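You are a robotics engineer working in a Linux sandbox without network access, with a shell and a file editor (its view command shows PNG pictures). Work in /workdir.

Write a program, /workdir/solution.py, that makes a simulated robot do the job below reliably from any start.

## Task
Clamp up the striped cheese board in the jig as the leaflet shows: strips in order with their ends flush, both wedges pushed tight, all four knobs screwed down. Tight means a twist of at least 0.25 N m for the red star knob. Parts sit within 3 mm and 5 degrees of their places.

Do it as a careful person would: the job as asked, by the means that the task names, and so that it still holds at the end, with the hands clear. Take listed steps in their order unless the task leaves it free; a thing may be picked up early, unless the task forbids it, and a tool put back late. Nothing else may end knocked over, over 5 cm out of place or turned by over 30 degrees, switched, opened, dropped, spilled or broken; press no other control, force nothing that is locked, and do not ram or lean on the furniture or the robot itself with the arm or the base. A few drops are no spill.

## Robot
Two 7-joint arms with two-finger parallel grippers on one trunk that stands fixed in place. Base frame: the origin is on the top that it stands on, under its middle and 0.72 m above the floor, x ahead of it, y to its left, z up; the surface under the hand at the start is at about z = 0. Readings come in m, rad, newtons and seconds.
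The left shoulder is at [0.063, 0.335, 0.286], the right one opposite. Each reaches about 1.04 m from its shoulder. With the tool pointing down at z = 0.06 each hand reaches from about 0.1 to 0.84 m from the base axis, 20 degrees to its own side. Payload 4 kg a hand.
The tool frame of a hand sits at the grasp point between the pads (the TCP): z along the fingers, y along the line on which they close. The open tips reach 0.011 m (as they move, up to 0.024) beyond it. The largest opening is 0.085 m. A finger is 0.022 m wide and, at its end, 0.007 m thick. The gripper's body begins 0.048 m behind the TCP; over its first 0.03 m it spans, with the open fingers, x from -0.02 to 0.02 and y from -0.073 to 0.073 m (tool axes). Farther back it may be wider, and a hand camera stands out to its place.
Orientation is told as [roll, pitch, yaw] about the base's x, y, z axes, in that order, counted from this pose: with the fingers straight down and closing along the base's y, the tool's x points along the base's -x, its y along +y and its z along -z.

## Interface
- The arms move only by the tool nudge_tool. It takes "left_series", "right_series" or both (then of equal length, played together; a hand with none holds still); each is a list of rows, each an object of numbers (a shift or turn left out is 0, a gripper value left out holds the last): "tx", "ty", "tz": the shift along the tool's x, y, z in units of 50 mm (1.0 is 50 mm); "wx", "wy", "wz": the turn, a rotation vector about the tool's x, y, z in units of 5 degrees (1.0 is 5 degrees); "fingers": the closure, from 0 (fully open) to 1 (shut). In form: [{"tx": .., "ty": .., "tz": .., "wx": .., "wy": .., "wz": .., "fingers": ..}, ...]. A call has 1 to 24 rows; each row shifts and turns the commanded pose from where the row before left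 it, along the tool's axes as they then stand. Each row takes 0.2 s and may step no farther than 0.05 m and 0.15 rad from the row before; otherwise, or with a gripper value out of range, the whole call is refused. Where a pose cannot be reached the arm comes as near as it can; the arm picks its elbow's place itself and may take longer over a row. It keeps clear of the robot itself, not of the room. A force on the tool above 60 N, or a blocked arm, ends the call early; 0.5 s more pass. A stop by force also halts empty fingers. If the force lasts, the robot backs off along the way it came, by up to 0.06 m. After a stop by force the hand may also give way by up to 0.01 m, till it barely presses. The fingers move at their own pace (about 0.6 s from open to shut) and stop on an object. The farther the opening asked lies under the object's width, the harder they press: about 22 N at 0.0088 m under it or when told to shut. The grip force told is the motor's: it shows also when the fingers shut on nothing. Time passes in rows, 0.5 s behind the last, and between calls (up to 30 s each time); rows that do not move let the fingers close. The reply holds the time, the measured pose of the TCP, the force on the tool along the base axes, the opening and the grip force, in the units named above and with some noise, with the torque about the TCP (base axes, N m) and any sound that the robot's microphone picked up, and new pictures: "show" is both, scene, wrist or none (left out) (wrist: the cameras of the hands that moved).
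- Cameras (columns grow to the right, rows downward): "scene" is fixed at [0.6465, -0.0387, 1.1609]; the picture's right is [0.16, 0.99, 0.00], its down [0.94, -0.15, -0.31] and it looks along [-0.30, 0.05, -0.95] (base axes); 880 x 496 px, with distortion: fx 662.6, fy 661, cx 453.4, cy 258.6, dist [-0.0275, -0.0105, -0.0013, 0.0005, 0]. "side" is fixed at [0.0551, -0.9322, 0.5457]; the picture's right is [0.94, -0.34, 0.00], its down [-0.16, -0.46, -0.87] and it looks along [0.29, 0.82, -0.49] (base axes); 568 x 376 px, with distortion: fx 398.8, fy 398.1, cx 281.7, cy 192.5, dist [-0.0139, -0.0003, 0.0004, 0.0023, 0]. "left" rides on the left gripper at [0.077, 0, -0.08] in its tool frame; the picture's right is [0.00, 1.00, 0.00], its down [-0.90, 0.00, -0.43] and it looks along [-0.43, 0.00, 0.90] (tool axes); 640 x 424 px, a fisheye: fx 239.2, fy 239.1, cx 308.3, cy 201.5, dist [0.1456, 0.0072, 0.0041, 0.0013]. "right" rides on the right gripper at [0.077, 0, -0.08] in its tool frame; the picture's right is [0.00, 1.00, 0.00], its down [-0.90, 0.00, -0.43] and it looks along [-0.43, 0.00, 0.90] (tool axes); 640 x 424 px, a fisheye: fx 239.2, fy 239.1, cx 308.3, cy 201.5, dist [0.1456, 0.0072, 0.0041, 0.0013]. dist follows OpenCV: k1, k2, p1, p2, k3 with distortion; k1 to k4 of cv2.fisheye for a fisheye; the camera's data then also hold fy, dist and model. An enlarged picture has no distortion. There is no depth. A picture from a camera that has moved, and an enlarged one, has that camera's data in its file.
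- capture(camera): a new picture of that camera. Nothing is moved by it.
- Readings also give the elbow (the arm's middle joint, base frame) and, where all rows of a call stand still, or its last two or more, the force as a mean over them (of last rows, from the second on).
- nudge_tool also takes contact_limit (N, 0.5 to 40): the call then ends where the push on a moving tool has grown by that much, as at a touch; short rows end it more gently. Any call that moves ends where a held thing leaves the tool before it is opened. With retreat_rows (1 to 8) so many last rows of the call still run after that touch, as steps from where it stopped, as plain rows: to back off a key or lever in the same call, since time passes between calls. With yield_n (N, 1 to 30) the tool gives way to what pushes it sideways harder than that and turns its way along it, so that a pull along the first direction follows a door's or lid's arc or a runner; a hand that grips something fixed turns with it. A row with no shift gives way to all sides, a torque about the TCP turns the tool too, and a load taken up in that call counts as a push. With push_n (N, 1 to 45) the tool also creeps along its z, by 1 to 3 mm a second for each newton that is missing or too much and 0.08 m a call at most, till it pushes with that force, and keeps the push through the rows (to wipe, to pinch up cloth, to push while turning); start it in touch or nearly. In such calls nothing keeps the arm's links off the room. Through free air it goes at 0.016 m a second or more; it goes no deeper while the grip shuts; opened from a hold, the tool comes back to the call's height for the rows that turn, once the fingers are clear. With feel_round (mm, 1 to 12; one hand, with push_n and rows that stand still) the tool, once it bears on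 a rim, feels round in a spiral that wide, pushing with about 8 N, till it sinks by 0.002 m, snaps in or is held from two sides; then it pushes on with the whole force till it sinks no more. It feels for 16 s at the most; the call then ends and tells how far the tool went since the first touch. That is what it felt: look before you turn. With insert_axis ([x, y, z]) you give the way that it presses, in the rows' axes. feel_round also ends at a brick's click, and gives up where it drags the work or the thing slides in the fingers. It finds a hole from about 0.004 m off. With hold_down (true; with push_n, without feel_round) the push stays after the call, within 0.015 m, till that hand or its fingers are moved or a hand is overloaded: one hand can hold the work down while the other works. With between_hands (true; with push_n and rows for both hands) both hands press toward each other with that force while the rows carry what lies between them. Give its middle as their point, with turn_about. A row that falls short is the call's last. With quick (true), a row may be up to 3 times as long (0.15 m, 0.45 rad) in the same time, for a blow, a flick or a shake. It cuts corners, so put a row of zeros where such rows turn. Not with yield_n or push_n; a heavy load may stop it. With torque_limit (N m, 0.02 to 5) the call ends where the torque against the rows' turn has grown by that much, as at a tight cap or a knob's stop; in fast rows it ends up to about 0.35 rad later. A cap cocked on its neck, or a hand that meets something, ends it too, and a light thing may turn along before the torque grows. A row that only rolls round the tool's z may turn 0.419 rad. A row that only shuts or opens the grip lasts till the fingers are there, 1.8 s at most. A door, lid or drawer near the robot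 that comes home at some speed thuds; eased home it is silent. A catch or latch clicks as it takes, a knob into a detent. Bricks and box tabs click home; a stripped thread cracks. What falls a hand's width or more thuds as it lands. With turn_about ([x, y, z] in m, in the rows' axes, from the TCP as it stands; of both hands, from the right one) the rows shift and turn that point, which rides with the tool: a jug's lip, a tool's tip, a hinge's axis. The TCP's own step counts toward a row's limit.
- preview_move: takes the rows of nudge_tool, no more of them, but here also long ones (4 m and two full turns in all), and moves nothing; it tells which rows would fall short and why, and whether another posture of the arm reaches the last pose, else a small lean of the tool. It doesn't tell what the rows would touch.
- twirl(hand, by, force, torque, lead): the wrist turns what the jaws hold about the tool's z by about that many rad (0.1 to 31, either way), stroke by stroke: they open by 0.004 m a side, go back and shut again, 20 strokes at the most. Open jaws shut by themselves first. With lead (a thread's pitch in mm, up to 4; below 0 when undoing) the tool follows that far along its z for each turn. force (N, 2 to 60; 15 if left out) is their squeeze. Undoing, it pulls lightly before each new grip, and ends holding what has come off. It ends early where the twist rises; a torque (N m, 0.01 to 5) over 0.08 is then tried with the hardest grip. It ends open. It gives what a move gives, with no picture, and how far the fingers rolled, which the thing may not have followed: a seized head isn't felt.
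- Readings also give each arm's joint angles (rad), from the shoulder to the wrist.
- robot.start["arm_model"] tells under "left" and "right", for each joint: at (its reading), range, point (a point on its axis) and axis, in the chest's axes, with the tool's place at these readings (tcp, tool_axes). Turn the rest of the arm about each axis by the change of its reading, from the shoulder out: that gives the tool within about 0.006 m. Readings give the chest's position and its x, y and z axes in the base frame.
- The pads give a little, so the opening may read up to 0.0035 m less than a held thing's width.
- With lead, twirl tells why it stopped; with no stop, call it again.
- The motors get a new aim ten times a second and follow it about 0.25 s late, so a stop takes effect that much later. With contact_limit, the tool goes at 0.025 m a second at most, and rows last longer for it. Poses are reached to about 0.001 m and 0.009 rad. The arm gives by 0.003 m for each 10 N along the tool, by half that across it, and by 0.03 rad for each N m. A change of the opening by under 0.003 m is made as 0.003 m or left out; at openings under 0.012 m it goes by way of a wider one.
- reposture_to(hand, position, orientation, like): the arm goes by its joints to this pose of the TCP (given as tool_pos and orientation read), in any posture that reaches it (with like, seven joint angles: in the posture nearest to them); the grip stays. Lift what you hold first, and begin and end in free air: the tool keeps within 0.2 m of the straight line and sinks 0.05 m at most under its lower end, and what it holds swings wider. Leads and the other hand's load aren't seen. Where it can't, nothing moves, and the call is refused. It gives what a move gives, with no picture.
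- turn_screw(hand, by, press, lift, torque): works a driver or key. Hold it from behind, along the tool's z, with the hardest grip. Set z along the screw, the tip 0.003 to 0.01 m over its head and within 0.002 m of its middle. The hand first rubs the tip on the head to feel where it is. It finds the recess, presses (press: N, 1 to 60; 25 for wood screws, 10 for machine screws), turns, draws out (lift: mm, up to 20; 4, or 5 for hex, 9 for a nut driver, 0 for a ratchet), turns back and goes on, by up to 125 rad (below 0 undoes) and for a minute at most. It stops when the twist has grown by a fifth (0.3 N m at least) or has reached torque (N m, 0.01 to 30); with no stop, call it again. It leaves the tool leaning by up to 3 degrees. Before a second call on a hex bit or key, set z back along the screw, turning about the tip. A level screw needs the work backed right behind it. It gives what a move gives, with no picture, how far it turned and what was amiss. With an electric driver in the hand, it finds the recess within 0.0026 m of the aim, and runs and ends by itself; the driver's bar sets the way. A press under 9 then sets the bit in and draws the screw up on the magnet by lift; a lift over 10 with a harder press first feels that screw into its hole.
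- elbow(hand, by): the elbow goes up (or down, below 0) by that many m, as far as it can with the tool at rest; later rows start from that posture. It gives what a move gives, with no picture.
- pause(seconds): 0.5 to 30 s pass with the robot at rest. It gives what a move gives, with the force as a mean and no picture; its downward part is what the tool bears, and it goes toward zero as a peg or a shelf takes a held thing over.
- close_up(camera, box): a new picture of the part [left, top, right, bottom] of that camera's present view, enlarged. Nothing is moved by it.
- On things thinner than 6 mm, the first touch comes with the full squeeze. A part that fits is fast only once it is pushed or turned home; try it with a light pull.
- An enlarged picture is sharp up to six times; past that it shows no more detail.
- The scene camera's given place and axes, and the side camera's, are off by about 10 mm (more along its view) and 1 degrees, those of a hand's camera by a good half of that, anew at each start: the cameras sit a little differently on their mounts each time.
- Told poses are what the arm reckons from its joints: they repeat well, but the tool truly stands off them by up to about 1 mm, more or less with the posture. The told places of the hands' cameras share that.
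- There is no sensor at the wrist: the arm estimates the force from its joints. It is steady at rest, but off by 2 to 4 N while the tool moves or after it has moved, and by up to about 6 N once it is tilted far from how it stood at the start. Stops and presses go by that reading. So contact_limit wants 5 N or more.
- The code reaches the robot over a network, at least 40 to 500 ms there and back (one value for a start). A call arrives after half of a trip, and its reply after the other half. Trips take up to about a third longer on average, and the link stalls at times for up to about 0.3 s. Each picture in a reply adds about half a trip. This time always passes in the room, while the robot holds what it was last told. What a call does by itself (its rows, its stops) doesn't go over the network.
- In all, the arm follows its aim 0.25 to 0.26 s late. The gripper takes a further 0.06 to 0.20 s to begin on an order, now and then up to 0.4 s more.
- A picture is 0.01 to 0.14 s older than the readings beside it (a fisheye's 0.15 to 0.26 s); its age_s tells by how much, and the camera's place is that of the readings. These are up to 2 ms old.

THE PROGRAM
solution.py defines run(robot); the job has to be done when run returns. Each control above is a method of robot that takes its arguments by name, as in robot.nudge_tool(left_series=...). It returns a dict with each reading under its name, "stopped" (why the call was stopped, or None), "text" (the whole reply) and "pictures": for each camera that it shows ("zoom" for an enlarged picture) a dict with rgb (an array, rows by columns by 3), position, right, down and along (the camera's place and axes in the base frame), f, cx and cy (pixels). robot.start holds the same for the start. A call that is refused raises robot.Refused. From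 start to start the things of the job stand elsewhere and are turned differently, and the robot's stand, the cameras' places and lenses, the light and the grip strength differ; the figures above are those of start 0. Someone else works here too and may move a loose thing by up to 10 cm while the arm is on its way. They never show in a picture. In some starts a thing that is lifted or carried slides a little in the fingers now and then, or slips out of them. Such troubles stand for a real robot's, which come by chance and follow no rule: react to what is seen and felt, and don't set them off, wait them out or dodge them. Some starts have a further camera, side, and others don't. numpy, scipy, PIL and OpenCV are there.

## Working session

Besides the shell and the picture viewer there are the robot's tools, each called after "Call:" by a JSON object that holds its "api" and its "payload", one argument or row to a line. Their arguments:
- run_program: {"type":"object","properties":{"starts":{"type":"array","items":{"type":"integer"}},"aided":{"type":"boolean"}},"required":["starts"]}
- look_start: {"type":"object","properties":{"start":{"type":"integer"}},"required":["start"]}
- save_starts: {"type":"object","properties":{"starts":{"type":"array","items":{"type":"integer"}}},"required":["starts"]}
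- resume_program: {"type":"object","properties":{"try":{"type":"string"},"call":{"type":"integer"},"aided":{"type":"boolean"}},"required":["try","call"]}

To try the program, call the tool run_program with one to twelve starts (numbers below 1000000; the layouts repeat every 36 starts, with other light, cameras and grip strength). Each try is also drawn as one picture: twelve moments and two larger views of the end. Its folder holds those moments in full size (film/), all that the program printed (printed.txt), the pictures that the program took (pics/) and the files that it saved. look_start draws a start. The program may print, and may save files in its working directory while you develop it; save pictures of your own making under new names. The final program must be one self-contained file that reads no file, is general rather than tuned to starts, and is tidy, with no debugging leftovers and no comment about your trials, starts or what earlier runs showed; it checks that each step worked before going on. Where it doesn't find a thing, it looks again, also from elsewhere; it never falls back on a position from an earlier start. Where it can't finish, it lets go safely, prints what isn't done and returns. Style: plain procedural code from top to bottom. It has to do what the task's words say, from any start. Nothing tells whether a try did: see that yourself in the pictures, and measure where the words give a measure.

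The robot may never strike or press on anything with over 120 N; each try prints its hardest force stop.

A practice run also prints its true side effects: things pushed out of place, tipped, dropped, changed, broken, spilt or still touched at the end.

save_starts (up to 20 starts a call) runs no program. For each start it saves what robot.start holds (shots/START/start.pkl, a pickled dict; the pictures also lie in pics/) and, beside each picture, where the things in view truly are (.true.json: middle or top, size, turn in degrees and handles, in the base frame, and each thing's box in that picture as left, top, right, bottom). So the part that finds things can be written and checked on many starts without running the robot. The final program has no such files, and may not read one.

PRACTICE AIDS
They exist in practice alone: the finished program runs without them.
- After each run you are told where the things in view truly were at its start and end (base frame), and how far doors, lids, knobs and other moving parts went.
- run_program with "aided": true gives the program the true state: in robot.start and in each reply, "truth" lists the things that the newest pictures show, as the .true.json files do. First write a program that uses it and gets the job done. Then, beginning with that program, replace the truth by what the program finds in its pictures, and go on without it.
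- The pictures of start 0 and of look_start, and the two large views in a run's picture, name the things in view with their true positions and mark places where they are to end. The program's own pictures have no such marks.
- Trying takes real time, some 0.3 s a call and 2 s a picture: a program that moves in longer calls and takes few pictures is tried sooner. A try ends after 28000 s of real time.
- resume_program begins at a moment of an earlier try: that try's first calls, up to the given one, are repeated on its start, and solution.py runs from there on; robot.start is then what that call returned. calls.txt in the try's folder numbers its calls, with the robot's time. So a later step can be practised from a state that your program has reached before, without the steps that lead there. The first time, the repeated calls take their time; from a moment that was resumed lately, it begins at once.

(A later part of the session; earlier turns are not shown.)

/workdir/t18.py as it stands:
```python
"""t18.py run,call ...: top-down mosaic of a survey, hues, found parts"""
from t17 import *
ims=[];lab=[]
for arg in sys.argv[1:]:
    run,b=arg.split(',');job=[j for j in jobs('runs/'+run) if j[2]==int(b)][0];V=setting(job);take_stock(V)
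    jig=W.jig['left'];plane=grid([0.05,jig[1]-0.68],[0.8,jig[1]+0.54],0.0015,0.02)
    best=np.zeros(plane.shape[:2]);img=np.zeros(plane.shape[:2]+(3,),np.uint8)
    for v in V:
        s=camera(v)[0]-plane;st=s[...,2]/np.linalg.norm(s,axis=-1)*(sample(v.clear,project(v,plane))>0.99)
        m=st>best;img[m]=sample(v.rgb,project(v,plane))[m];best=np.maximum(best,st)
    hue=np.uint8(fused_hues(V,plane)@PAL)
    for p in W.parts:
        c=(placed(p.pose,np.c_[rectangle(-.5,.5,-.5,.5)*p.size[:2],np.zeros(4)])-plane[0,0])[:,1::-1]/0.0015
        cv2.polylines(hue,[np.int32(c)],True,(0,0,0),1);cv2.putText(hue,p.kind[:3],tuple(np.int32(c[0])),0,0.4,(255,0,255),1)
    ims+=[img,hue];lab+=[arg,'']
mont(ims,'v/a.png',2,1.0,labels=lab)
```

```bash
cd /workdir; for s in 109 111 110 116; do echo "=== $s"; grep -E "FORCED|LOST|odd|GIVE|BLOCKED|no route|aside|plan|NOT HOME" runs/040_start$s/log.txt | awk '/FORCED wedge/{f=1} f' | cut -c1-230 | head -50; done
```

```text
=== 109
546 975s FORCED wedge [ 0.004 -0.143  0.117  0.106]
546 975s LOST wedge [ 0.352 -0.125  0.117 -6.182  0.     0.004]
585 1034s odd [] LACK []
585 1034s plan left wedge [ 0.305 -0.185  0.02   2.904 -0.158 -0.007] hold [ 0.     0.     0.031  0.    -0.     0.   ] 0.0345 cost 0.97 True
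607 1090s plan right wedge [ 0.317 -0.363  0.016  3.09   0.     0.003] hold [ 0.     0.     0.031  0.    -0.     0.   ] 0.0345 cost 0.84 True
620 1117s FORCED wedge [ 0.057 -0.088  0.111  3.058]
620 1117s LOST wedge [ 0.404 -0.07   0.111 -3.23   0.    -0.002]
658 1178s odd [('wedge', array([ 0.064, -0.098,  0.028, -2.958, -0.   ,  0.012]), 1.6, 0.58)] LACK []
696 1254s odd [('wedge', array([ 0.065, -0.098,  0.028, -2.955, -0.   , -0.009]), 1.6, 0.5)] LACK []
734 1329s odd [('wedge', array([ 0.065, -0.099,  0.028, -2.951, -0.   ,  0.011]), 1.6, 0.46)] LACK []
772 1407s odd [('wedge', array([ 0.064, -0.098,  0.028, -2.96 , -0.   ,  0.02 ]), 1.6, 0.52)] LACK []
810 1482s odd [('wedge', array([ 0.065, -0.098,  0.028, -2.954, -0.   , -0.009]), 1.6, 0.55)] LACK []
848 1554s odd [('wedge', array([ 0.065, -0.099,  0.028, -2.95 , -0.   ,  0.015]), 1.6, 0.48)] LACK []
886 1630s odd [('wedge', array([ 0.065, -0.098,  0.028, -2.955, -0.   ,  0.006]), 1.6, 0.58)] LACK []
924 1703s odd [('wedge', array([ 0.065, -0.099,  0.028, -2.949, -0.   , -0.004]), 1.6, 0.48)] LACK []
962 1772s odd [('wedge', array([ 0.065, -0.099,  0.028, -2.95 , -0.   ,  0.015]), 1.6, 0.52)] LACK []
1000 1846s odd [('wedge', array([ 0.064, -0.098,  0.028, -2.958, -0.   ,  0.009]), 1.6, 0.58)] LACK []
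1038 1921s odd [('wedge', array([ 0.065, -0.098,  0.028, -2.95 , -0.   , -0.   ]), 1.6, 0.48)] LACK []
1076 1997s odd [('wedge', array([ 0.065, -0.099,  0.028, -2.949, -0.   ,  0.014]), 1.6, 0.5)] LACK []
=== 111
450 724s FORCED wedge [ 0.051 -0.091  0.112  3.045]
450 724s LOST wedge [ 0.4   -0.069  0.112 -3.237  0.152 -0.002]
488 784s odd [('wedge', array([ 0.066, -0.103,  0.028,  3.087, -0.   ,  0.038]), 1.6, 0.58), ('knob', array([ 0.204,  0.305,  0.011,  1.636, -0.   ,  0.008]), 0, 0.41)] LACK []
526 859s odd [('wedge', array([ 0.065, -0.103,  0.028,  3.084, -0.   ,  0.007]), 1.6, 0.55)] LACK []
564 936s odd [('wedge', array([ 0.065, -0.106,  0.028,  3.096, -0.   , -0.017]), 1.6, 0.62)] LACK []
602 1018s odd [('wedge', array([ 0.065, -0.103,  0.028,  3.083, -0.   ,  0.037]), 1.6, 0.55), ('knob', array([ 0.204,  0.305,  0.011,  1.642, -0.   ,  0.01 ]), 0, 0.41)] LACK []
640 1099s odd [('wedge', array([ 0.065, -0.103,  0.028,  3.084, -0.   , -0.   ]), 1.6, 0.55)] LACK []
678 1176s odd [('wedge', array([ 0.065, -0.106,  0.028,  3.088, -0.   , -0.002]), 1.6, 0.56)] LACK []
716 1252s odd [('wedge', array([ 0.065, -0.103,  0.028,  3.08 , -0.   ,  0.017]), 1.6, 0.58)] LACK []
754 1332s odd [('wedge', array([ 0.065, -0.103,  0.028,  3.084, -0.   ,  0.008]), 1.6, 0.46)] LACK []
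792 1402s odd [('wedge', array([ 0.065, -0.106,  0.028,  3.09 , -0.   , -0.017]), 1.6, 0.57)] LACK []
830 1476s odd [('wedge', array([ 0.065, -0.104,  0.028,  3.083, -0.   ,  0.038]), 1.6, 0.56), ('knob', array([ 0.204,  0.305,  0.011,  1.645, -0.   ,  0.002]), 0, 0.41)] LACK []
868 1550s odd [('wedge', array([ 0.066, -0.105,  0.028, -0.048, -0.   , -0.007]), 1.6, 0.51), ('knob', array([ 0.117,  0.387,  0.011,  1.332, -0.   , -0.016]), 0, 0.41)] LACK []
906 1623s odd [('wedge', array([ 0.065, -0.105,  0.028,  3.081, -0.   , -0.011]), 1.6, 0.55)] LACK []
=== 110
463 800s FORCED wedge [-0.04  -0.1    0.111 -3.121]
463 800s LOST wedge [ 0.308 -0.081  0.111 -3.122 -0.002  0.001]
501 863s odd [('wedge', array([-0.023, -0.099,  0.049, -0.017, -0.   , -0.009]), 1.6, 0.6)] LACK []
501 863s plan left wedge [ 0.325 -0.08   0.049 -0.018  0.    -0.009] hold [-0.    -0.005  0.016  1.571 -0.45   0.   ] 0.066 cost 5.39 False
508 895s aside left [ 0.194 -0.121  0.022 -3.142  1.021 -0.   ]
552 973s odd [] LACK []
552 973s plan left wedge [ 0.214 -0.122  0.016  1.527  0.    -0.001] hold [ 0.     0.     0.031  0.    -0.     0.   ] 0.0345 cost 1.03 True
562 1009s FORCED wedge [-0.114 -0.128  0.122  1.141]
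562 1009s LOST wedge [ 0.235 -0.109  0.122 -5.143  0.    -0.002]
600 1072s odd [('wedge', array([-0.104, -0.199,  0.011, -0.279, -0.   , -0.015]), 1.6, 0.52)] LACK []
600 1072s plan right wedge [ 0.604 -0.239  0.016  4.962  0.    -0.022] hold [ 0.011 -0.     0.034  3.142 -0.45   0.   ] 0.0345 cost 3.99 True
610 1110s FORCED wedge [ 0.022 -0.254  0.128  1.921]
610 1110s LOST wedge [ 0.37  -0.235  0.128 -4.363 -0.447  0.001]
648 1170s odd [('wedge', array([-0.104, -0.199,  0.011, -0.281, -0.   , -0.002]), 1.6, 0.51), ('wedge', array([ 0.048, -0.283,  0.017,  0.238, -0.   ,  0.011]), 1.6, 0.45)] LACK []
648 1170s plan right wedge [ 0.396 -0.264  0.017  0.237  0.     0.011] hold [-0.    -0.005  0.016  1.571 -0.45   0.   ] 0.066 cost 5.12 False
651 1197s plan right wedge [ 0.395 -0.265  0.016  3.383 -0.064 -0.002] hold [ 0.     0.005  0.016 -1.571 -0.45   0.   ] 0.066 cost 5.12 False
658 1207s aside right [ 0.154 -0.141  0.022 -3.142  1.021 -0.   ]
703 1288s odd [('wedge', array([-0.104, -0.199,  0.011, -0.283, -0.   , -0.01 ]), 1.6, 0.55)] LACK []
703 1288s plan left wedge [ 0.171 -0.142  0.016  4.714  0.     0.008] hold [ 0.     0.     0.031  3.142 -0.     0.   ] 0.0345 cost 0.75 True
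723 1339s plan left wedge [ 0.244 -0.18   0.011  5.999  0.    -0.01 ] hold [ 0.     0.     0.016  0.    -0.     0.   ] 0.043 cost 7.59 False
731 1353s aside left [ 0.21  -0.061  0.027 -6.283 -0.     0.   ]
776 1428s odd [('wedge', array([-0.138, -0.081,  0.011, -0.001, -0.   , -0.005]), 1.6, 0.56)] LACK []
776 1428s plan left wedge [ 0.21  -0.062  0.011 -0.003  0.    -0.005] hold [ 0.     0.     0.016  0.    -0.     0.   ] 0.048 cost 6.98 False
784 1464s aside left [ 0.21  -0.001  0.027 -6.283 -0.     0.   ]
829 1539s odd [('wedge', array([-0.138, -0.021,  0.011, -0.   , -0.   ,  0.001]), 1.6, 0.58)] LACK []
829 1539s plan left wedge [ 0.211 -0.002  0.011  6.282  0.     0.001] hold [ 0.     0.     0.016  0.    -0.     0.   ] 0.048 cost 6.92 False
837 1574s aside left [ 0.21  -0.061  0.027 -6.283 -0.     0.   ]
882 1645s odd [('wedge', array([-0.139, -0.081,  0.011, -0.018, -0.   , -0.   ]), 1.6, 0.54)] LACK []
882 1645s plan left wedge [ 0.21  -0.062  0.011 -0.019  0.    -0.   ] hold [ 0.     0.     0.016  0.    -0.     0.   ] 0.048 cost 6.97 False
890 1681s aside left [ 0.21  -0.001  0.027 -6.283 -0.     0.   ]
935 1757s odd [('wedge', array([-0.138, -0.021,  0.011,  0.005, -0.   , -0.016]), 1.6, 0.64)] LACK []
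935 1757s plan left wedge [ 0.21  -0.002  0.011  0.004  0.    -0.016] hold [ 0.     0.     0.016  0.    -0.     0.   ] 0.048 cost 6.92 False
943 1793s aside left [ 0.21  -0.061  0.027 -6.283 -0.     0.   ]
988 1868s odd [('wedge', array([-0.138, -0.081,  0.011, -0.01 , -0.   , -0.006]), 1.6, 0.57)] LACK []
988 1868s plan left wedge [ 0.21  -0.062  0.011 -0.011  0.    -0.006] hold [ 0.     0.     0.016  0.    -0.     0.   ] 0.048 cost 6.98 False
996 1903s aside left [ 0.21  -0.001  0.027 -6.283 -0.     0.   ]
1041 1971s odd [('wedge', array([-0.138, -0.021,  0.011, -0.001, -0.   , -0.002]), 1.6, 0.55)] LACK []
1041 1971s plan left wedge [ 0.21  -0.002  0.011 -0.003  0.    -0.002] hold [ 0.     0.     0.016  0.    -0.     0.   ] 0.048 cost 6.92 False
1049 2007s aside left [ 0.21  -0.061  0.027 -6.283 -0.     0.   ]
1094 2080s odd [('wedge', array([-0.138, -0.081,  0.011,  0.003, -0.   , -0.009]), 1.6, 0.54)] LACK []
1094 2080s plan left wedge [ 0.211 -0.062  0.011  0.001  0.    -0.009] hold [ 0.     0.     0.016  0.    -0.     0.   ] 0.048 cost 6.98 False
1102 2116s aside left [ 0.21  -0.001  0.027 -6.283 -0.     0.   ]
1147 2190s odd [('wedge', array([-0.138, -0.021,  0.011,  0.   , -0.   ,  0.003]), 1.6, 0.56)] LACK []
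1147 2190s plan left wedge [ 0.211 -0.002  0.011 -0.001  0.     0.003] hold [ 0.     0.     0.016  0.    -0.     0.   ] 0.048 cost 6.92 False
1155 2227s aside left [ 0.21  -0.061  0.027 -6.283 -0.     0.   ]
1200 2298s odd [('wedge', array([-0.138, -0.081,  0.011, -0.012, -0.   ,  0.001]), 1.6, 0.53)] LACK []
1200 2298s plan left wedge [ 0.21  -0.062  0.011 -0.014  0.     0.001] hold [ 0.     0.     0.016  0.    -0.     0.   ] 0.048 cost 6.98 False
1208 2334s aside left [ 0.21  -0.001  0.027 -6.283 -0.     0.   ]
1253 2409s odd [('wedge', array([-0.138, -0.021,  0.011, -0.001, -0.   , -0.009]), 1.6, 0.63)] LACK []
1253 2409s plan left wedge [ 0.21  -0.002  0.011 -0.002  0.    -0.009] hold [ 0.     0.     0.016  0.    -0.     0.   ] 0.048 cost 6.92 False
=== 116
597 1195s FORCED wedge [ 0.02  -0.152  0.117 -0.784]
597 1195s LOST wedge [ 0.367 -0.131  0.117 -0.784  0.     0.004]
635 1268s odd [('wedge', array([ 0.004, -0.275,  0.011,  1.149, -0.   ,  0.008]), 1.6, 0.52), ('knob', array([ 0.145,  0.371,  0.011,  1.12 , -0.   , -0.002]), 0, 0.41), ('knob', array([-0.163,  0.361,  0.011,  1.91 , -0.   ,  0.0
635 1268s plan right wedge [ 0.538 -0.231  0.016  3.561  0.    -0.004] hold [ 0.     0.     0.031  3.142 -0.     0.   ] 0.0345 cost 2.31 True
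646 1319s FORCED wedge [-0.054 -0.091  0.11  -3.054]
646 1319s LOST wedge [ 0.293 -0.07   0.11  -3.054 -0.003 -0.002]
684 1389s odd [('wedge', array([ 0.005, -0.275,  0.011,  1.15 , -0.   ,  0.007]), 1.6, 0.54), ('knob', array([ 0.145,  0.371,  0.011,  1.116, -0.   , -0.015]), 0, 0.42), ('knob', array([ 0.206,  0.273,  0.011, -0.336, -0.   , -0.0
684 1389s plan right wedge [ 0.177 -0.094  0.011  3.033  0.    -0.008] hold [-0.    -0.005  0.016  1.571 -0.45   0.   ] 0.066 cost 5.05 False
691 1433s aside right [ 0.194  0.121  0.022 -3.142  1.021 -0.   ]
736 1522s odd [('wedge', array([ 0.004, -0.275,  0.011,  1.148, -0.   , -0.001]), 1.6, 0.56), ('knob', array([-0.163,  0.361,  0.011,  1.861, -0.   , -0.04 ]), 0, 0.41), ('knob', array([ 0.206,  0.273,  0.011,  2.209, -0.   , -0.0
736 1522s plan left wedge [ 0.211  0.122  0.016  1.485  0.    -0.006] hold [ 0.     0.     0.031  0.    -0.     0.   ] 0.0345 cost 0.90 True
746 1567s FORCED wedge [-0.099  0.012  0.119  0.838]
746 1567s LOST wedge [ 0.249  0.033  0.119 -5.445  0.001  0.   ]
784 1637s odd [('wedge', array([ 0.004, -0.275,  0.011,  1.15 , -0.   ,  0.006]), 1.6, 0.53), ('wedge', array([-0.128,  0.043,  0.011,  1.928, -0.   ,  0.022]), 1.6, 0.48), ('knob', array([ 0.205,  0.273,  0.011, -0.304, -0.   , -
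784 1637s plan left wedge [ 0.352 -0.254  0.011  1.15   0.     0.006] hold [ 0.     0.005  0.016 -1.571 -0.45   0.   ] 0.066 cost 5.44 False
792 1681s aside left [ 0.214 -0.179  0.022 -3.142  1.021 -0.   ]
837 1784s odd [('wedge', array([-0.129,  0.043,  0.011,  1.905, -0.   ,  0.016]), 1.6, 0.48), ('knob', array([ 0.145,  0.371,  0.011, -0.143, -0.   , -0.007]), 0, 0.41), ('knob', array([-0.163,  0.361,  0.011,  1.847, -0.   , -0.0
837 1784s plan left wedge [ 0.231 -0.18   0.016  4.795  0.     0.012] hold [ 0.     0.     0.031  3.142 -0.     0.   ] 0.0345 cost 0.81 True
855 1841s plan left wedge [0.219 0.064 0.011 1.905 0.    0.016] hold [ 0.     0.     0.013  1.571 -0.     0.   ] 0.061 cost 7.12 False
862 1852s aside left [ 0.21   0.001  0.024 -3.142 -0.     0.   ]
906 1930s odd [('wedge', array([-0.136, -0.02 ,  0.014, -1.589, -0.104, -0.008]), 1.6, 0.47), ('knob', array([-0.163,  0.361,  0.011,  1.845, -0.   , -0.036]), 0, 0.4), ('knob', array([ 0.206,  0.273,  0.011, -0.313, -0.   ,  0.01
906 1930s plan left wedge [ 0.211  0.001  0.014  4.694 -0.104 -0.008] hold [ 0.     0.     0.013  1.571 -0.     0.   ] 0.066 cost 6.87 False
910 1967s plan left wedge [ 0.2  0.   0.   7.9 -0.   0. ] hold [ 0.     0.     0.013  1.571 -0.     0.   ] 0.066 cost 6.86 False
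917 1983s aside left [ 0.21   0.061  0.024 -3.142 -0.     0.   ]
961 2067s odd [('wedge', array([-0.137,  0.042,  0.011,  1.57 , -0.   ,  0.021]), 1.6, 0.51), ('knob', array([ 0.145,  0.371,  0.011,  2.371, -0.   ,  0.009]), 0, 0.42), ('knob', array([-0.163,  0.361,  0.011,  1.9  , -0.   , -0.0
961 2067s plan left wedge [0.21  0.063 0.011 1.57  0.    0.021] hold [ 0.     0.     0.013  1.571 -0.     0.   ] 0.066 cost 6.81 False
968 2106s aside left [ 0.21   0.001  0.024 -3.142 -0.     0.   ]
1012 2187s odd [('wedge', array([-0.137, -0.019,  0.011,  1.57 , -0.   ,  0.007]), 1.6, 0.49), ('knob', array([-0.163,  0.361,  0.011,  1.872, -0.   , -0.049]), 0, 0.42), ('knob', array([ 0.145,  0.371,  0.011, -2.64 , -0.   ,  0.
1012 2187s plan left wedge [0.21  0.002 0.011 1.57  0.    0.007] hold [ 0.     0.     0.013  1.571 -0.     0.   ] 0.066 cost 6.86 False
1019 2228s aside left [ 0.21   0.061  0.024 -3.142 -0.     0.   ]
1063 2308s odd [('wedge', array([-0.137,  0.041,  0.011,  1.57 , -0.   ,  0.025]), 1.6, 0.54), ('knob', array([ 0.206,  0.273,  0.011,  2.203, -0.   , -0.006]), 0, 0.41), ('knob', array([-0.163,  0.361,  0.011,  1.897, -0.   , -0.
1063 2308s plan left wedge [0.211 0.062 0.011 1.57  0.    0.025] hold [ 0.     0.     0.013  1.571 -0.     0.   ] 0.066 cost 6.81 False
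1070 2351s aside left [ 0.21   0.001  0.024 -3.142 -0.     0.   ]
1114 2431s odd [('wedge', array([-0.137, -0.019,  0.011,  1.561, -0.   ,  0.015]), 1.6, 0.53), ('knob', array([-0.163,  0.361,  0.011,  1.865, -0.   , -0.018]), 0, 0.41), ('knob', array([ 0.145,  0.371,  0.011,  2.372, -0.   ,  0.
1114 2431s plan left wedge [0.211 0.002 0.011 1.561 0.    0.015] hold [ 0.     0.     0.013  1.571 -0.     0.   ] 0.066 cost 6.86 False
1121 2472s aside left [ 0.21   0.061  0.024 -3.142 -0.     0.   ]
1165 2551s odd [('wedge', array([-0.137,  0.041,  0.011,  1.56 , -0.   ,  0.021]), 1.6, 0.51), ('knob', array([-0.162,  0.361,  0.011,  0.616, -0.   , -0.007]), 0, 0.41), ('knob', array([ 0.145,  0.371,  0.011,  2.369, -0.   ,  0.
1165 2551s plan left wedge [0.211 0.062 0.011 1.56  0.    0.021] hold [ 0.     0.     0.013  1.571 -0.     0.   ] 0.066 cost 6.81 False
1172 2593s aside left [ 0.21   0.001  0.024 -3.142 -0.     0.   ]
1216 2670s odd [('wedge', array([-0.137, -0.019,  0.011,  1.557, -0.   ,  0.016]), 1.6, 0.52), ('knob', array([-0.163,  0.361,  0.011,  1.856, -0.   , -0.044]), 0, 0.42)] LACK []
1216 2670s plan left wedge [0.21  0.002 0.011 1.557 0.    0.016] hold [ 0.     0.     0.013  1.571 -0.     0.   ] 0.066 cost 6.86 False
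1223 2713s aside left [ 0.21   0.061  0.024 -3.142 -0.     0.   ]
1267 2795s odd [('wedge', array([-0.137,  0.041,  0.011,  1.56 , -0.   ,  0.018]), 1.6, 0.5), ('knob', array([-0.162,  0.361,  0.011,  0.597, -0.   , -0.003]), 0, 0.4)] LACK []
1267 2795s plan left wedge [0.21  0.062 0.011 1.56  0.    0.018] hold [ 0.     0.     0.013  1.571 -0.     0.   ] 0.066 cost 6.81 False
1274 2835s aside left [ 0.21   0.001  0.024 -3.142 -0.     0.   ]
1318 2914s odd [('wedge', array([-0.138, -0.019,  0.011,  1.57 , -0.   ,  0.003]), 1.6, 0.48), ('knob', array([-0.162,  0.361,  0.011,  1.885, -0.   , -0.042]), 0, 0.41), ('knob', array([ 0.145,  0.371,  0.011, -2.657, -0.   ,  0.
1318 2914s plan left wedge [0.21  0.002 0.011 1.57  0.    0.003] hold [ 0.     0.     0.013  1.571 -0.     0.   ] 0.066 cost 6.86 False
1325 2949s aside left [ 0.21   0.061  0.024 -3.142 -0.     0.   ]
1369 3026s odd [('wedge', array([-0.136,  0.042,  0.011,  1.558, -0.   ,  0.026]), 1.6, 0.55), ('knob', array([-0.163,  0.361,  0.011,  1.882, -0.   , -0.033]), 0, 0.42), ('knob', array([ 0.206,  0.273,  0.011, -0.306, -0.   ,  0.
1369 3026s plan left wedge [0.211 0.063 0.011 1.558 0.    0.026] hold [ 0.     0.     0.013  1.571 -0.     0.   ] 0.066 cost 6.81 False
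```

```bash
cd /workdir; tail -45 runs/040_start115/log.txt | cut -c1-250; tail -12 runs/040_start115/calls.txt | cut -c1-200
```

```text
200 366s slid 0.2 1.3000317 0.029066829
200 366s in hand cherry [-0.155 -0.73  -0.544  0.515 -4.389 -0.032] 0.81 [-0.195 -0.722 -1.017  0.574 -0.003  0.054] 0.82
200 366s jig in view [-0.062 -0.576  0.067  1.635  0.001 -0.254] 0.63
202 370s down [-0.352 -0.449 -0.555  0.672 -0.389  1.97 ] [-3.5, -0.7, 1.3]
204 373s slid 5.5 [-2.9, 0.0, -0.3] True
207 377s push right [-0.    -0.023  0.032  4.712 -0.     0.   ] cost 1.97
212 388s pushed 21.1 of 22.0 [-2.3, -1.7, 0.2] True
215 391s jig in view [ 0.321 -0.145 -0.262  0.99  -0.017 -0.321] 0.52
215 391s seen cherry [-0.1 24.7 26.7 -0.1 -0.   0.7] 1.28 True
215 391s == CHECKPOINT 6 real 455 [ 0.   -0.79]
215 391s plan left walnut [ 0.248  0.464  0.014  0.185 -0.056  0.018] hold [ 0.019 -0.     0.024  3.142 -0.15   0.   ] 0.03 cost 4.03 True
220 402s look walnut [ -0.6   0.    1.1 -12.2 -20.8 -18.5] 0 0.74
220 402s settled [-0.   0.  -1.1  0.8 20.8  0. ] [247.6 463.7  14.  173.6 -56.   -0.9]
223 407s grip walnut 14.0 for 14.0 31.9 [-0.938  0.042 -0.185 -0.981 -6.     0.   ]
227 414s slid -0.2 0.8917548 0.053501353
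227 414s in hand walnut [-0.64   0.483 -0.696  2.092 -4.338  0.299] 0.62 [ -0.7   0.2  -3.1  -2.2 -28.3  -0.1] 0.69
227 414s jig in view [-0.145  0.154  0.485 -0.421 -0.041  0.007] 0.58
229 418s down [-0.643 -0.075 -0.805  3.059 -1.663  1.372] [-0.9, -0.1, 0.2]
231 421s slid 5.0 [-1.2, -0.5, -1.4] True
234 424s push left [ 0.    -0.037  0.032  1.571 -0.     0.   ] cost 1.97
239 435s pushed 22.9 of 22.0 [0.6, -2.8, -0.6] True
242 438s jig in view [-0.053 -0.082  0.205  0.536 -0.042  0.455] 0.58
242 438s seen walnut [-0.2  3.7 26.8 -1.   0.1  1.6] 1.44 True
242 438s == CHECKPOINT 7 real 502 [-0.71 -0.09]
242 438s plan left maple [ 0.542 -0.222  0.009  0.035  0.     0.   ] hold [-0.019  0.     0.024  0.    -0.15   0.   ] 0.032 cost 4.89 True
245 444s look maple [-0.185 -0.788  1.207  0.152 -3.79   0.758] 0 0.73
245 444s settled [ 1.477  0.013 -1.207 -0.16   3.79  -0.   ] [ 543.3 -223.1    9.5   34.8   -0.     0.8]
248 449s grip maple 16.0 for 16.0 31.6 [ 0.287 -0.178  0.053  0.205 -2.     0.   ]
249 451s no route left [ 0.525 -0.224  0.114 -6.248 -0.15   0.   ] [ 0.362 -0.01   0.097 -3.142 -0.15   0.   ]
249 451s aside left [ 0.21  -0.199  0.034 -4.712 -0.15   0.   ]
249 451s no route left [ 0.525 -0.224  0.114 -6.248 -0.15   0.   ] [ 0.21  -0.199  0.114 -4.712 -0.15   0.   ]
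250 453s aside left [ 0.203 -0.154  0.034 -3.927 -0.15   0.   ]
250 453s no route left [ 0.525 -0.224  0.114 -6.248 -0.15   0.   ] [ 0.203 -0.154  0.114 -3.927 -0.15   0.   ]
251 457s aside left [ 0.21  -0.079  0.034 -4.712 -0.15   0.   ]
251 457s no route left [ 0.525 -0.224  0.114 -6.248 -0.15   0.   ] [ 0.21  -0.079  0.114 -4.712 -0.15   0.   ]
252 460s aside left [ 0.17  -0.119  0.034 -4.712 -0.15   0.   ]
252 460s no route left [ 0.525 -0.224  0.114 -6.248 -0.15   0.   ] [ 0.17  -0.119  0.114 -4.712 -0.15   0.   ]
253 463s aside left [ 0.183 -0.067  0.034 -2.356 -0.15   0.   ]
253 463s no route left [ 0.525 -0.224  0.114 -6.248 -0.15   0.   ] [ 0.183 -0.067  0.114 -2.356 -0.15   0.   ]
254 466s aside left [ 0.21   0.001  0.034 -4.712 -0.15   0.   ]
254 466s no route left [ 0.525 -0.224  0.114 -6.248 -0.15   0.   ] [ 0.21   0.001  0.114 -4.712 -0.15   0.   ]
255 470s aside left [ 0.183 -0.014  0.034 -3.927 -0.15   0.   ]
255 470s no route left [ 0.525 -0.224  0.114 -6.248 -0.15   0.   ] [ 0.183 -0.014  0.114 -3.927 -0.15   0.   ]
256 474s aside left [ 0.183  0.033  0.034 -2.356 -0.15   0.   ]
256 474s no route left [ 0.525 -0.224  0.114 -6.248 -0.15   0.   ] [ 0.183  0.033  0.114 -2.356 -0.15   0.   ]
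254 466.3 s nudge_tool
255 470.3 s nudge_tool
256 473.7 s nudge_tool
257 477.5 s nudge_tool
258 482.9 s nudge_tool
259 484.1 s nudge_tool
260 485.4 s nudge_tool
261 491.1 s nudge_tool
262 492.9 s nudge_tool
263 493.9 s reposture_to
264 494.9 s nudge_tool
265 496.0 s reposture_to
```

```bash
cd /workdir; for s in 108 113 114 117; do echo "=== $s"; grep -E "FORCED|LOST|odd|GIVE|BLOCKED|no route|aside|plan|NOT HOME|grip|taken|push h|push N" runs/040_start$s/log.txt | awk '/FORCED caul/{f=1} f' | sed -E "s/\('knob', array\([^)]*\), 0, 0\.[0-9]+\),? ?//g; s/array//g; s/  +/ /g" | cut -c1-200 | head -42; done
```

```text
=== 108
879 1610s FORCED caul [ 0.063 0.04 0.123 -1.571]
879 1610s LOST caul [ 0.413 0.06 0.123 -1.569 0.002 0. ]
917 1667s odd [('caul', ([ 0.228, 0.505, 0.012, -0.003, -0. , 0.015]), 0, 0.3)] LACK []
917 1667s plan left caul [ 0.577 0.525 0.012 -0.001 0. 0.015] hold [ 0.04 -0. 0.022 3.142 -0. 0. ] 0.038 cost 1.16 True
958 1757s odd [] LACK ['caul']
996 1830s odd [] LACK ['caul']
1034 1907s odd [('caul', ([ 0.227, 0.505, 0.012, -0.003, -0. , 0.004]), 0, 0.31)] LACK []
1034 1907s plan left caul [0.506 0.04 0.012 1.579 0. 0.002] hold [-0.04 0. 0.022 0. -0. 0. ] 0.033 cost 1.57 True
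1040 1941s grip caul 22.1 for 22.0 43.4 [ 0.209 0.2 -0.535 -0.503 2. -2. ]
1048 1960s aside left [ 0.209 -0.02 0.034 -4.718 0.002 -0.001]
1054 1971s plan left caul [0.21 0.019 0.012 1.57 0. 0. ] hold [-0.04 0. 0.022 0. -0. 0. ] 0.038 cost 0.97 True
1060 1977s grip caul 22.1 for 22.0 43.9 [ 0.196 0.021 -0.034 0.231 -0. 0. ]
1064 1982s FORCED caul [-0.064 -0.04 0.117 1.564]
1064 1982s LOST caul [ 0.285 -0.02 0.117 -4.717 0.002 0.001]
1102 2047s odd [('caul', ([-0.134, -0.001, 0.011, 1.527, -0. , -0.07 ]), 1.6, 0.3)] LACK ['caul']
1140 2122s odd [('caul', ([-0.132, -0. , 0.011, 1.532, -0. , 0.039]), 1.6, 0.34)] LACK ['caul']
1178 2197s odd [('caul', ([-0.133, -0.002, 0.011, 1.521, -0. , -0.03 ]), 1.6, 0.32)] LACK ['caul']
1178 2197s plan left caul [ 0.216 0.017 0.011 1.523 0. -0.03 ] hold [-0.04 0. 0.021 0. -0. 0. ] 0.035 cost 4.26 False
1181 2226s plan left caul [0.217 0.021 0.026 1.529 0.011 0.002] hold [-0.04 0. 0.021 0. -0. 0. ] 0.04 cost 3.85 False
1187 2233s grip caul 0.0 for 24.0 35.4 [-0.009 0.138 -0.143 0.789 2.572 2. ]
1227 2295s odd [('caul', ([-0.133, -0.001, 0.011, 1.531, -0. , -0.058]), 1.6, 0.29)] LACK ['caul']
1227 2295s plan left caul [ 0.216 0.018 0.011 1.532 0. -0.058] hold [-0.04 0. 0.021 0. -0. 0. ] 0.035 cost 4.32 False
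1230 2325s plan left caul [ 0.217 0.021 0.026 1.529 0.016 -0. ] hold [-0.04 0. 0.021 0. -0. 0. ] 0.04 cost 3.85 False
1236 2332s grip caul 0.0 for 24.0 33.0 [-0.069 -0.314 -0.692 3.744 -1.61 4. ]
1276 2395s odd [('caul', ([-0.132, -0.001, 0.011, 1.531, -0. , 0.041]), 1.6, 0.34)] LACK ['caul']
1276 2395s plan left caul [0.217 0.019 0.011 1.533 0. 0.041] hold [-0.04 0. 0.021 0. -0. 0. ] 0.035 cost 4.97 False
1279 2427s plan left caul [ 0.218 0.021 0.026 1.529 0.01 -0.001] hold [-0.04 0. 0.021 0. -0. 0. ] 0.04 cost 3.85 False
1285 2433s grip caul 0.0 for 24.0 31.1 [-0.101 0.025 -0.447 -2.018 3.373 0. ]
1325 2491s odd [('caul', ([ 0.227, 0.505, 0.012, -0.004, -0. , 0.011]), 0, 0.31), ('caul', ([-0.131, -0.003, 0.011, 1.536, -0. , 0.041]), 1.6, 0.29)] LACK []
1325 2491s plan left caul [ 0.576 0.525 0.012 -0.002 0. 0.011] hold [ 0.055 -0. 0.022 3.142 -0. 0. ] 0.038 cost 1.54 True
1366 2580s odd [('caul', ([-0.133, -0. , 0.011, 1.531, -0. , -0.078]), 1.6, 0.35)] LACK ['caul']
1404 2658s odd [('caul', ([-0.125, 0.006, 0.045, 1.534, 0.017, 0.01 ]), 0, 0.3)] LACK ['caul']
1442 2733s odd [('caul', ([-0.131, -0.004, 0.012, 1.532, -0. , 0.044]), 0, 0.36), ('caul', ([ 0.228, 0.505, 0.012, -0.002, -0. , 0.021]), 0, 0.3)] LACK []
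1442 2733s plan left caul [ 0.576 0.525 0.012 -0.001 0. 0.021] hold [ 0.07 -0. 0.022 3.142 -0. 0. ] 0.038 cost 2.12 True
1448 2770s grip caul 0.0 for 22.0 33.3 [ 0.209 0.245 -0.135 -1.101 -2. -3. ]
1488 2833s odd [('caul', ([-0.133, -0.001, 0.011, 1.531, -0. , -0.069]), 1.6, 0.35)] LACK ['caul']
1526 2914s odd [('caul', ([-0.133, -0.001, 0.011, 1.528, -0. , -0.054]), 1.6, 0.34)] LACK ['caul']
1564 2988s odd [('caul', ([-0.133, -0.001, 0.011, 1.528, -0. , -0.042]), 1.6, 0.31), ('caul', ([-0.12 , -0.011, 0.055, 1.528, 0.014, 0.04 ]), 1.6, 0.27)] LACK []
1564 2988s plan left caul [0.229 0.009 0.055 1.529 0.014 0.04 ] hold [-0.04 0. 0.021 0. -0. 0. ] 0.04 cost 3.87 False
=== 113
553 1055s FORCED caul [ 0.051 0.037 0.123 -1.576]
553 1055s LOST caul [ 0.4 0.059 0.123 -1.574 0.003 0. ]
591 1121s odd [] LACK ['caul']
629 1207s odd [] LACK ['caul']
667 1295s odd [] LACK ['caul']
667 1295s plan right caul [ 0.492 -0.009 0.012 1.562 0. -0.002] hold [ 0.04 -0. 0.022 3.142 -0. 0. ] 0.028999999999999998 cost 3.24 True
673 1333s grip caul 22.0 for 22.0 43.8 [-0.321 -0.193 -0.135 -0.018 0. -0. ]
721 1412s odd [('caul', ([-0.098, 0.501, 0.012, 0.003, -0. , 0.101]), 0, 0.31)] LACK []
721 1412s plan left caul [0.25 0.522 0.012 0.005 0. 0.101] hold [ 0.04 -0. 0.022 3.142 -0. 0. ] 0.038 cost 0.85 True
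762 1502s odd [] LACK ['caul']
800 1593s odd [] LACK ['caul']
838 1678s odd [] LACK ['caul']
876 1759s odd [('caul', ([ 0.376, 0.383, 0.069, 1.57 , -0.001, -0.014]), 1.6, 0.27)] LACK []
914 1847s odd [] LACK ['caul']
952 1931s odd [('caul', ([0.211, 0.492, 0.084, 3.135, 0.026, 0.01 ]), 0, 0.28)] LACK []
952 1931s plan left caul [0.559 0.514 0.084 3.137 0.026 0.01 ] hold [-0.04 0. 0.022 0. -0. 0. ] 0.038 cost 1.11 True
993 2021s odd [] LACK ['caul']
1031 2110s odd [] LACK ['caul']
1069 2197s odd [] LACK ['caul']
1107 2278s odd [] LACK ['caul']
1144 2361s odd [] LACK ['caul']
1182 2455s odd [] LACK ['caul']
1220 2540s odd [('caul', ([ 0.376, 0.384, 0.069, 1.581, -0.021, -0.01 ]), 1.6, 0.27)] LACK []
1258 2632s odd [] LACK ['caul']
1296 2717s odd [] LACK ['caul']
1334 2799s odd [('caul', ([ 0.373, 0.39 , 0.075, 1.556, 0.028, -0.036]), 1.6, 0.3)] LACK []
1372 2890s odd [] LACK ['caul']
1410 2975s odd [] LACK ['caul']
1448 3062s odd [] LACK ['caul']
1486 3150s odd [] LACK ['caul']
=== 114
560 914s FORCED caul [ 0.02 -0.004 0.123 -1.871]
560 914s LOST caul [ 0.37 0.016 0.123 -1.868 0.002 0. ]
598 970s odd [('caul', ([ 0.03 , -0.104, 0.06 , 1.29 , -0.256, 0.012]), 1.6, 0.26)] LACK []
598 970s plan left caul [ 0.38 -0.084 0.06 1.293 -0.256 0.012] hold [-0.04 0. 0.021 0. -0. 0. ] 0.04 cost 4.03 False
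601 1001s plan left caul [ 0.382 -0.086 0.075 1.291 -0.23 0.003] hold [-0.04 0. 0.021 0. -0. 0. ] 0.04 cost 4.03 False
607 1007s grip caul 0.0 for 24.0 20.7 [-0.471 -0.321 -0.6 1.33 -0.115 3. ]
647 1060s odd [('caul', ([ 0.03 , -0.104, 0.06 , 1.29 , -0.256, 0.007]), 1.6, 0.26)] LACK []
647 1060s plan left caul [ 0.38 -0.084 0.06 1.293 -0.256 0.007] hold [-0.04 0. 0.021 0. -0. 0. ] 0.04 cost 4.03 False
650 1092s plan left caul [ 0.382 -0.086 0.078 1.291 -0.251 0.004] hold [-0.04 0. 0.021 0. -0. 0. ] 0.04 cost 4.03 False
656 1098s grip caul 0.0 for 24.0 20.1 [-0.494 -0.238 -0.343 -0.795 -2.573 0. ]
696 1157s odd [('caul', ([ 0.031, -0.104, 0.06 , 1.289, -0.262, -0.004]), 1.6, 0.27)] LACK []
696 1157s plan left caul [ 0.381 -0.085 0.06 1.293 -0.262 -0.004] hold [-0.04 0. 0.021 0. -0. 0. ] 0.04 cost 4.03 False
699 1192s plan left caul [ 0.382 -0.086 0.075 1.293 -0.227 0.002] hold [-0.04 0. 0.021 0. -0. 0. ] 0.04 cost 4.03 False
705 1199s grip caul 0.0 for 24.0 18.5 [-0.041 0.113 -0.548 1.059 2.318 2. ]
745 1254s odd [('knob', ([ 0.245, 0.386, 0.011, 1.145, -0. , 0. ]), 3.1, 0.42), ('caul', ([ 0.03 , -0.103, 0.06 , 1.288, -0.256, 0.009]), 1.6, 0.27)] LACK []
745 1254s plan left caul [ 0.381 -0.083 0.06 1.291 -0.256 0.009] hold [-0.04 0. 0.021 0. -0. 0. ] 0.04 cost 4.03 False
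748 1288s plan left caul [ 0.382 -0.086 0.075 1.293 -0.232 0.002] hold [-0.04 0. 0.021 0. -0. 0. ] 0.04 cost 4.03 False
754 1294s grip caul 0.0 for 24.0 21.5 [-0.212 -0.147 -0.569 -0.831 -0.41 0. ]
794 1345s odd [('caul', ([ 0.03 , -0.104, 0.06 , 1.289, -0.256, 0.01 ]), 1.6, 0.27)] LACK []
794 1345s plan left caul [ 0.38 -0.084 0.06 1.292 -0.256 0.01 ] hold [-0.04 0. 0.021 0. -0. 0. ] 0.04 cost 4.03 False
797 1377s plan left caul [ 0.382 -0.086 0.075 1.292 -0.232 0.001] hold [-0.04 0. 0.021 0. -0. 0. ] 0.04 cost 4.03 False
803 1383s grip caul 0.0 for 24.0 22.2 [ 0.295 0.043 -0.678 3.117 -0.019 -2. ]
843 1443s odd [('caul', ([ 0.031, -0.104, 0.06 , 1.29 , -0.262, 0.005]), 1.6, 0.26)] LACK []
843 1443s plan left caul [ 0.381 -0.084 0.06 1.293 -0.262 0.005] hold [-0.04 0. 0.021 0. -0. 0. ] 0.04 cost 4.03 False
846 1474s plan left caul [ 0.382 -0.086 0.075 1.292 -0.237 -0. ] hold [-0.04 0. 0.021 0. -0. 0. ] 0.04 cost 4.03 False
852 1480s grip caul 0.0 for 24.0 18.0 [ 0.354 -0.179 -0.372 3.773 -4.349 0. ]
=== 117
787 1613s FORCED caul [ 0.035 0.002 0.122 -1.573]
787 1613s LOST caul [ 0.383 0.023 0.122 -1.573 0.002 -0.002]
825 1683s odd [] LACK ['caul']
863 1772s odd [('caul', ([ 0.158, 0.5 , 0.012, 0.009, -0. , 0.052]), 0, 0.26)] LACK []
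863 1772s plan left caul [0.505 0.521 0.012 0.009 0. 0.052] hold [ 0.04 -0. 0.022 3.142 -0. 0. ] 0.038 cost 1.10 True
904 1864s odd [] LACK ['caul']
942 1954s odd [] LACK ['caul']
980 2042s odd [] LACK ['caul']
980 2042s plan right caul [ 0.474 0. 0.012 1.555 0. -0.012] hold [ 0.04 -0. 0.022 3.142 -0. 0. ] 0.026 cost 4.31 True
986 2080s grip caul 22.1 for 22.0 32.0 [ 0.142 0.099 0.364 -1.542 -2. -5. ]
995 2111s aside right [ 0.209 0.061 0.035 -1.569 0.009 -0. ]
996 2116s LOST caul [ 0.401 0.055 0.141 -1.568 0.009 -0.003]
1035 2180s odd [] LACK ['caul']
1073 2273s odd [] LACK ['caul']
1111 2358s odd [] LACK ['caul']
1149 2443s odd [] LACK ['caul']
1187 2537s odd [] LACK ['caul']
1225 2627s odd [] LACK ['caul']
1263 2713s odd [] LACK ['caul']
1301 2804s odd [('caul', ([ 0.038, -0.088, 0.062, 1.567, -0. , 0.014]), 0, 0.36)] LACK ['caul']
1301 2804s plan left caul [ 0.385 -0.067 0.062 1.567 0. 0.014] hold [-0.09 0. 0.022 0. -0. 0. ] 0.038 cost 2.59 True
1307 2838s grip caul 22.1 for 22.0 32.6 [ 0.034 -0.149 -0.035 -2.595 2. -3. ]
1311 2845s FORCED caul [ 0.049 -0.074 0.148 2.753]
1311 2845s LOST caul [ 0.396 -0.053 0.148 -3.53 0.002 -0.002]
1349 2908s odd [('caul', ([ 0.158, 0.5 , 0.012, 0.009, -0. , 0.056]), 0, 0.26)] LACK ['caul']
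1349 2908s plan left caul [0.505 0.521 0.012 0.009 0. 0.056] hold [ 0.055 -0. 0.022 3.142 -0. 0. ] 0.038 cost 1.47 True
1390 2998s odd [] LACK ['caul']
```

```bash
cd /workdir; for s in 108,917 113,591 114,598 117,825; do r=${s%,*}; c=${s#*,}; echo "== $s"; grep -E "^$c .*(space|->)" runs/040_start$r/log.txt | cut -c1-150; done; python t18.py 040_start108,917 040_start113,591 040_start117,825 >/dev/null
```

```text
== 108,917
917 1667s space caul [0.02  0.503 0.068 3.096 0.028 0.   ] 0.38
917 1667s space caul [ 0.033  0.505  0.014 -0.007  0.001  0.   ] 0.37
917 1667s space caul [-0.13   0.521  0.09  -0.003 -0.001  0.   ] 0.27
917 1667s space caul [ 0.048 -0.013  0.046  1.585  0.001  0.   ] 0.24
917 1667s   -> [0.02  0.5   0.066 3.137 0.036 0.014] 1.5707963267948966 0.15
917 1667s   -> [ 0.033  0.505  0.014 -0.002  0.002  0.015] 1.5707963267948966 0.22
917 1667s   -> [-0.129  0.522  0.09  -0.004 -0.006 -0.014] 1.5707963267948966 0.10
917 1667s   -> [ 0.048 -0.009  0.055  1.571  0.047  0.025] 1.5707963267948966 0.26
== 113,591
591 1121s space caul [ 0.243  0.508  0.034  0.013 -0.023  0.   ] 0.42
591 1121s space caul [0.235 0.497 0.091 3.117 0.001 0.   ] 0.42
591 1121s space caul [ 0.375  0.384  0.087  1.531 -0.     0.   ] 0.41
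591 1121s space caul [ 0.185  0.521  0.086  3.132 -0.003  0.   ] 0.40
591 1121s   -> [ 0.243  0.5    0.036 -0.005 -0.02   0.005] 1.5707963267948966 0.13
591 1121s   -> [ 0.236  0.491  0.086  3.137  0.018 -0.023] 1.5707963267948966 0.15
591 1121s   -> [0.374 0.382 0.088 1.568 0.011 0.002] 0 0.19
591 1121s   -> [ 0.188  0.521  0.09  -3.123  0.003  0.005] 0 0.12
== 114,598
598 970s space caul [-0.13   0.502  0.084  3.062  0.004  0.   ] 0.33
598 970s space caul [-0.13   0.503  0.042  3.105 -0.006  0.   ] 0.31
598 970s space caul [ 0.03  -0.107  0.061  1.269 -0.202  0.   ] 0.29
598 970s space caul [-0.129  0.522  0.012 -0.003 -0.016  0.   ] 0.26
598 970s   -> [-0.132  0.5    0.082  3.069  0.006  0.006] 1.5707963267948966 0.08
598 970s   -> [-0.132  0.501  0.044 -3.14  -0.008 -0.007] 1.5707963267948966 0.11
598 970s   -> [ 0.03  -0.104  0.061  1.29  -0.231  0.012] 1.5707963267948966 0.26
598 970s   -> [-0.13   0.521  0.011  0.007 -0.032 -0.001] 0 0.11
== 117,825
825 1683s space caul [-0.066  0.521  0.084  0.011 -0.033  0.   ] 0.33
825 1683s space caul [-0.13   0.501  0.022  3.121  0.     0.   ] 0.33
825 1683s space caul [ 0.202  0.492  0.045  3.137 -0.012  0.   ] 0.34
825 1683s space caul [-0.126  0.491  0.073  3.093  0.006  0.   ] 0.33
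825 1683s   -> [-0.067  0.52   0.086  0.005 -0.046  0.006] 0 0.14
825 1683s   -> [-0.127  0.505  0.013  3.14   0.009 -0.006] 1.5707963267948966 0.16
825 1683s   -> [ 0.199  0.491  0.04  -3.138 -0.016 -0.003] 1.5707963267948966 0.16
825 1683s   -> [-0.128  0.489  0.07   3.138  0.014  0.015] 1.5707963267948966 0.15
```

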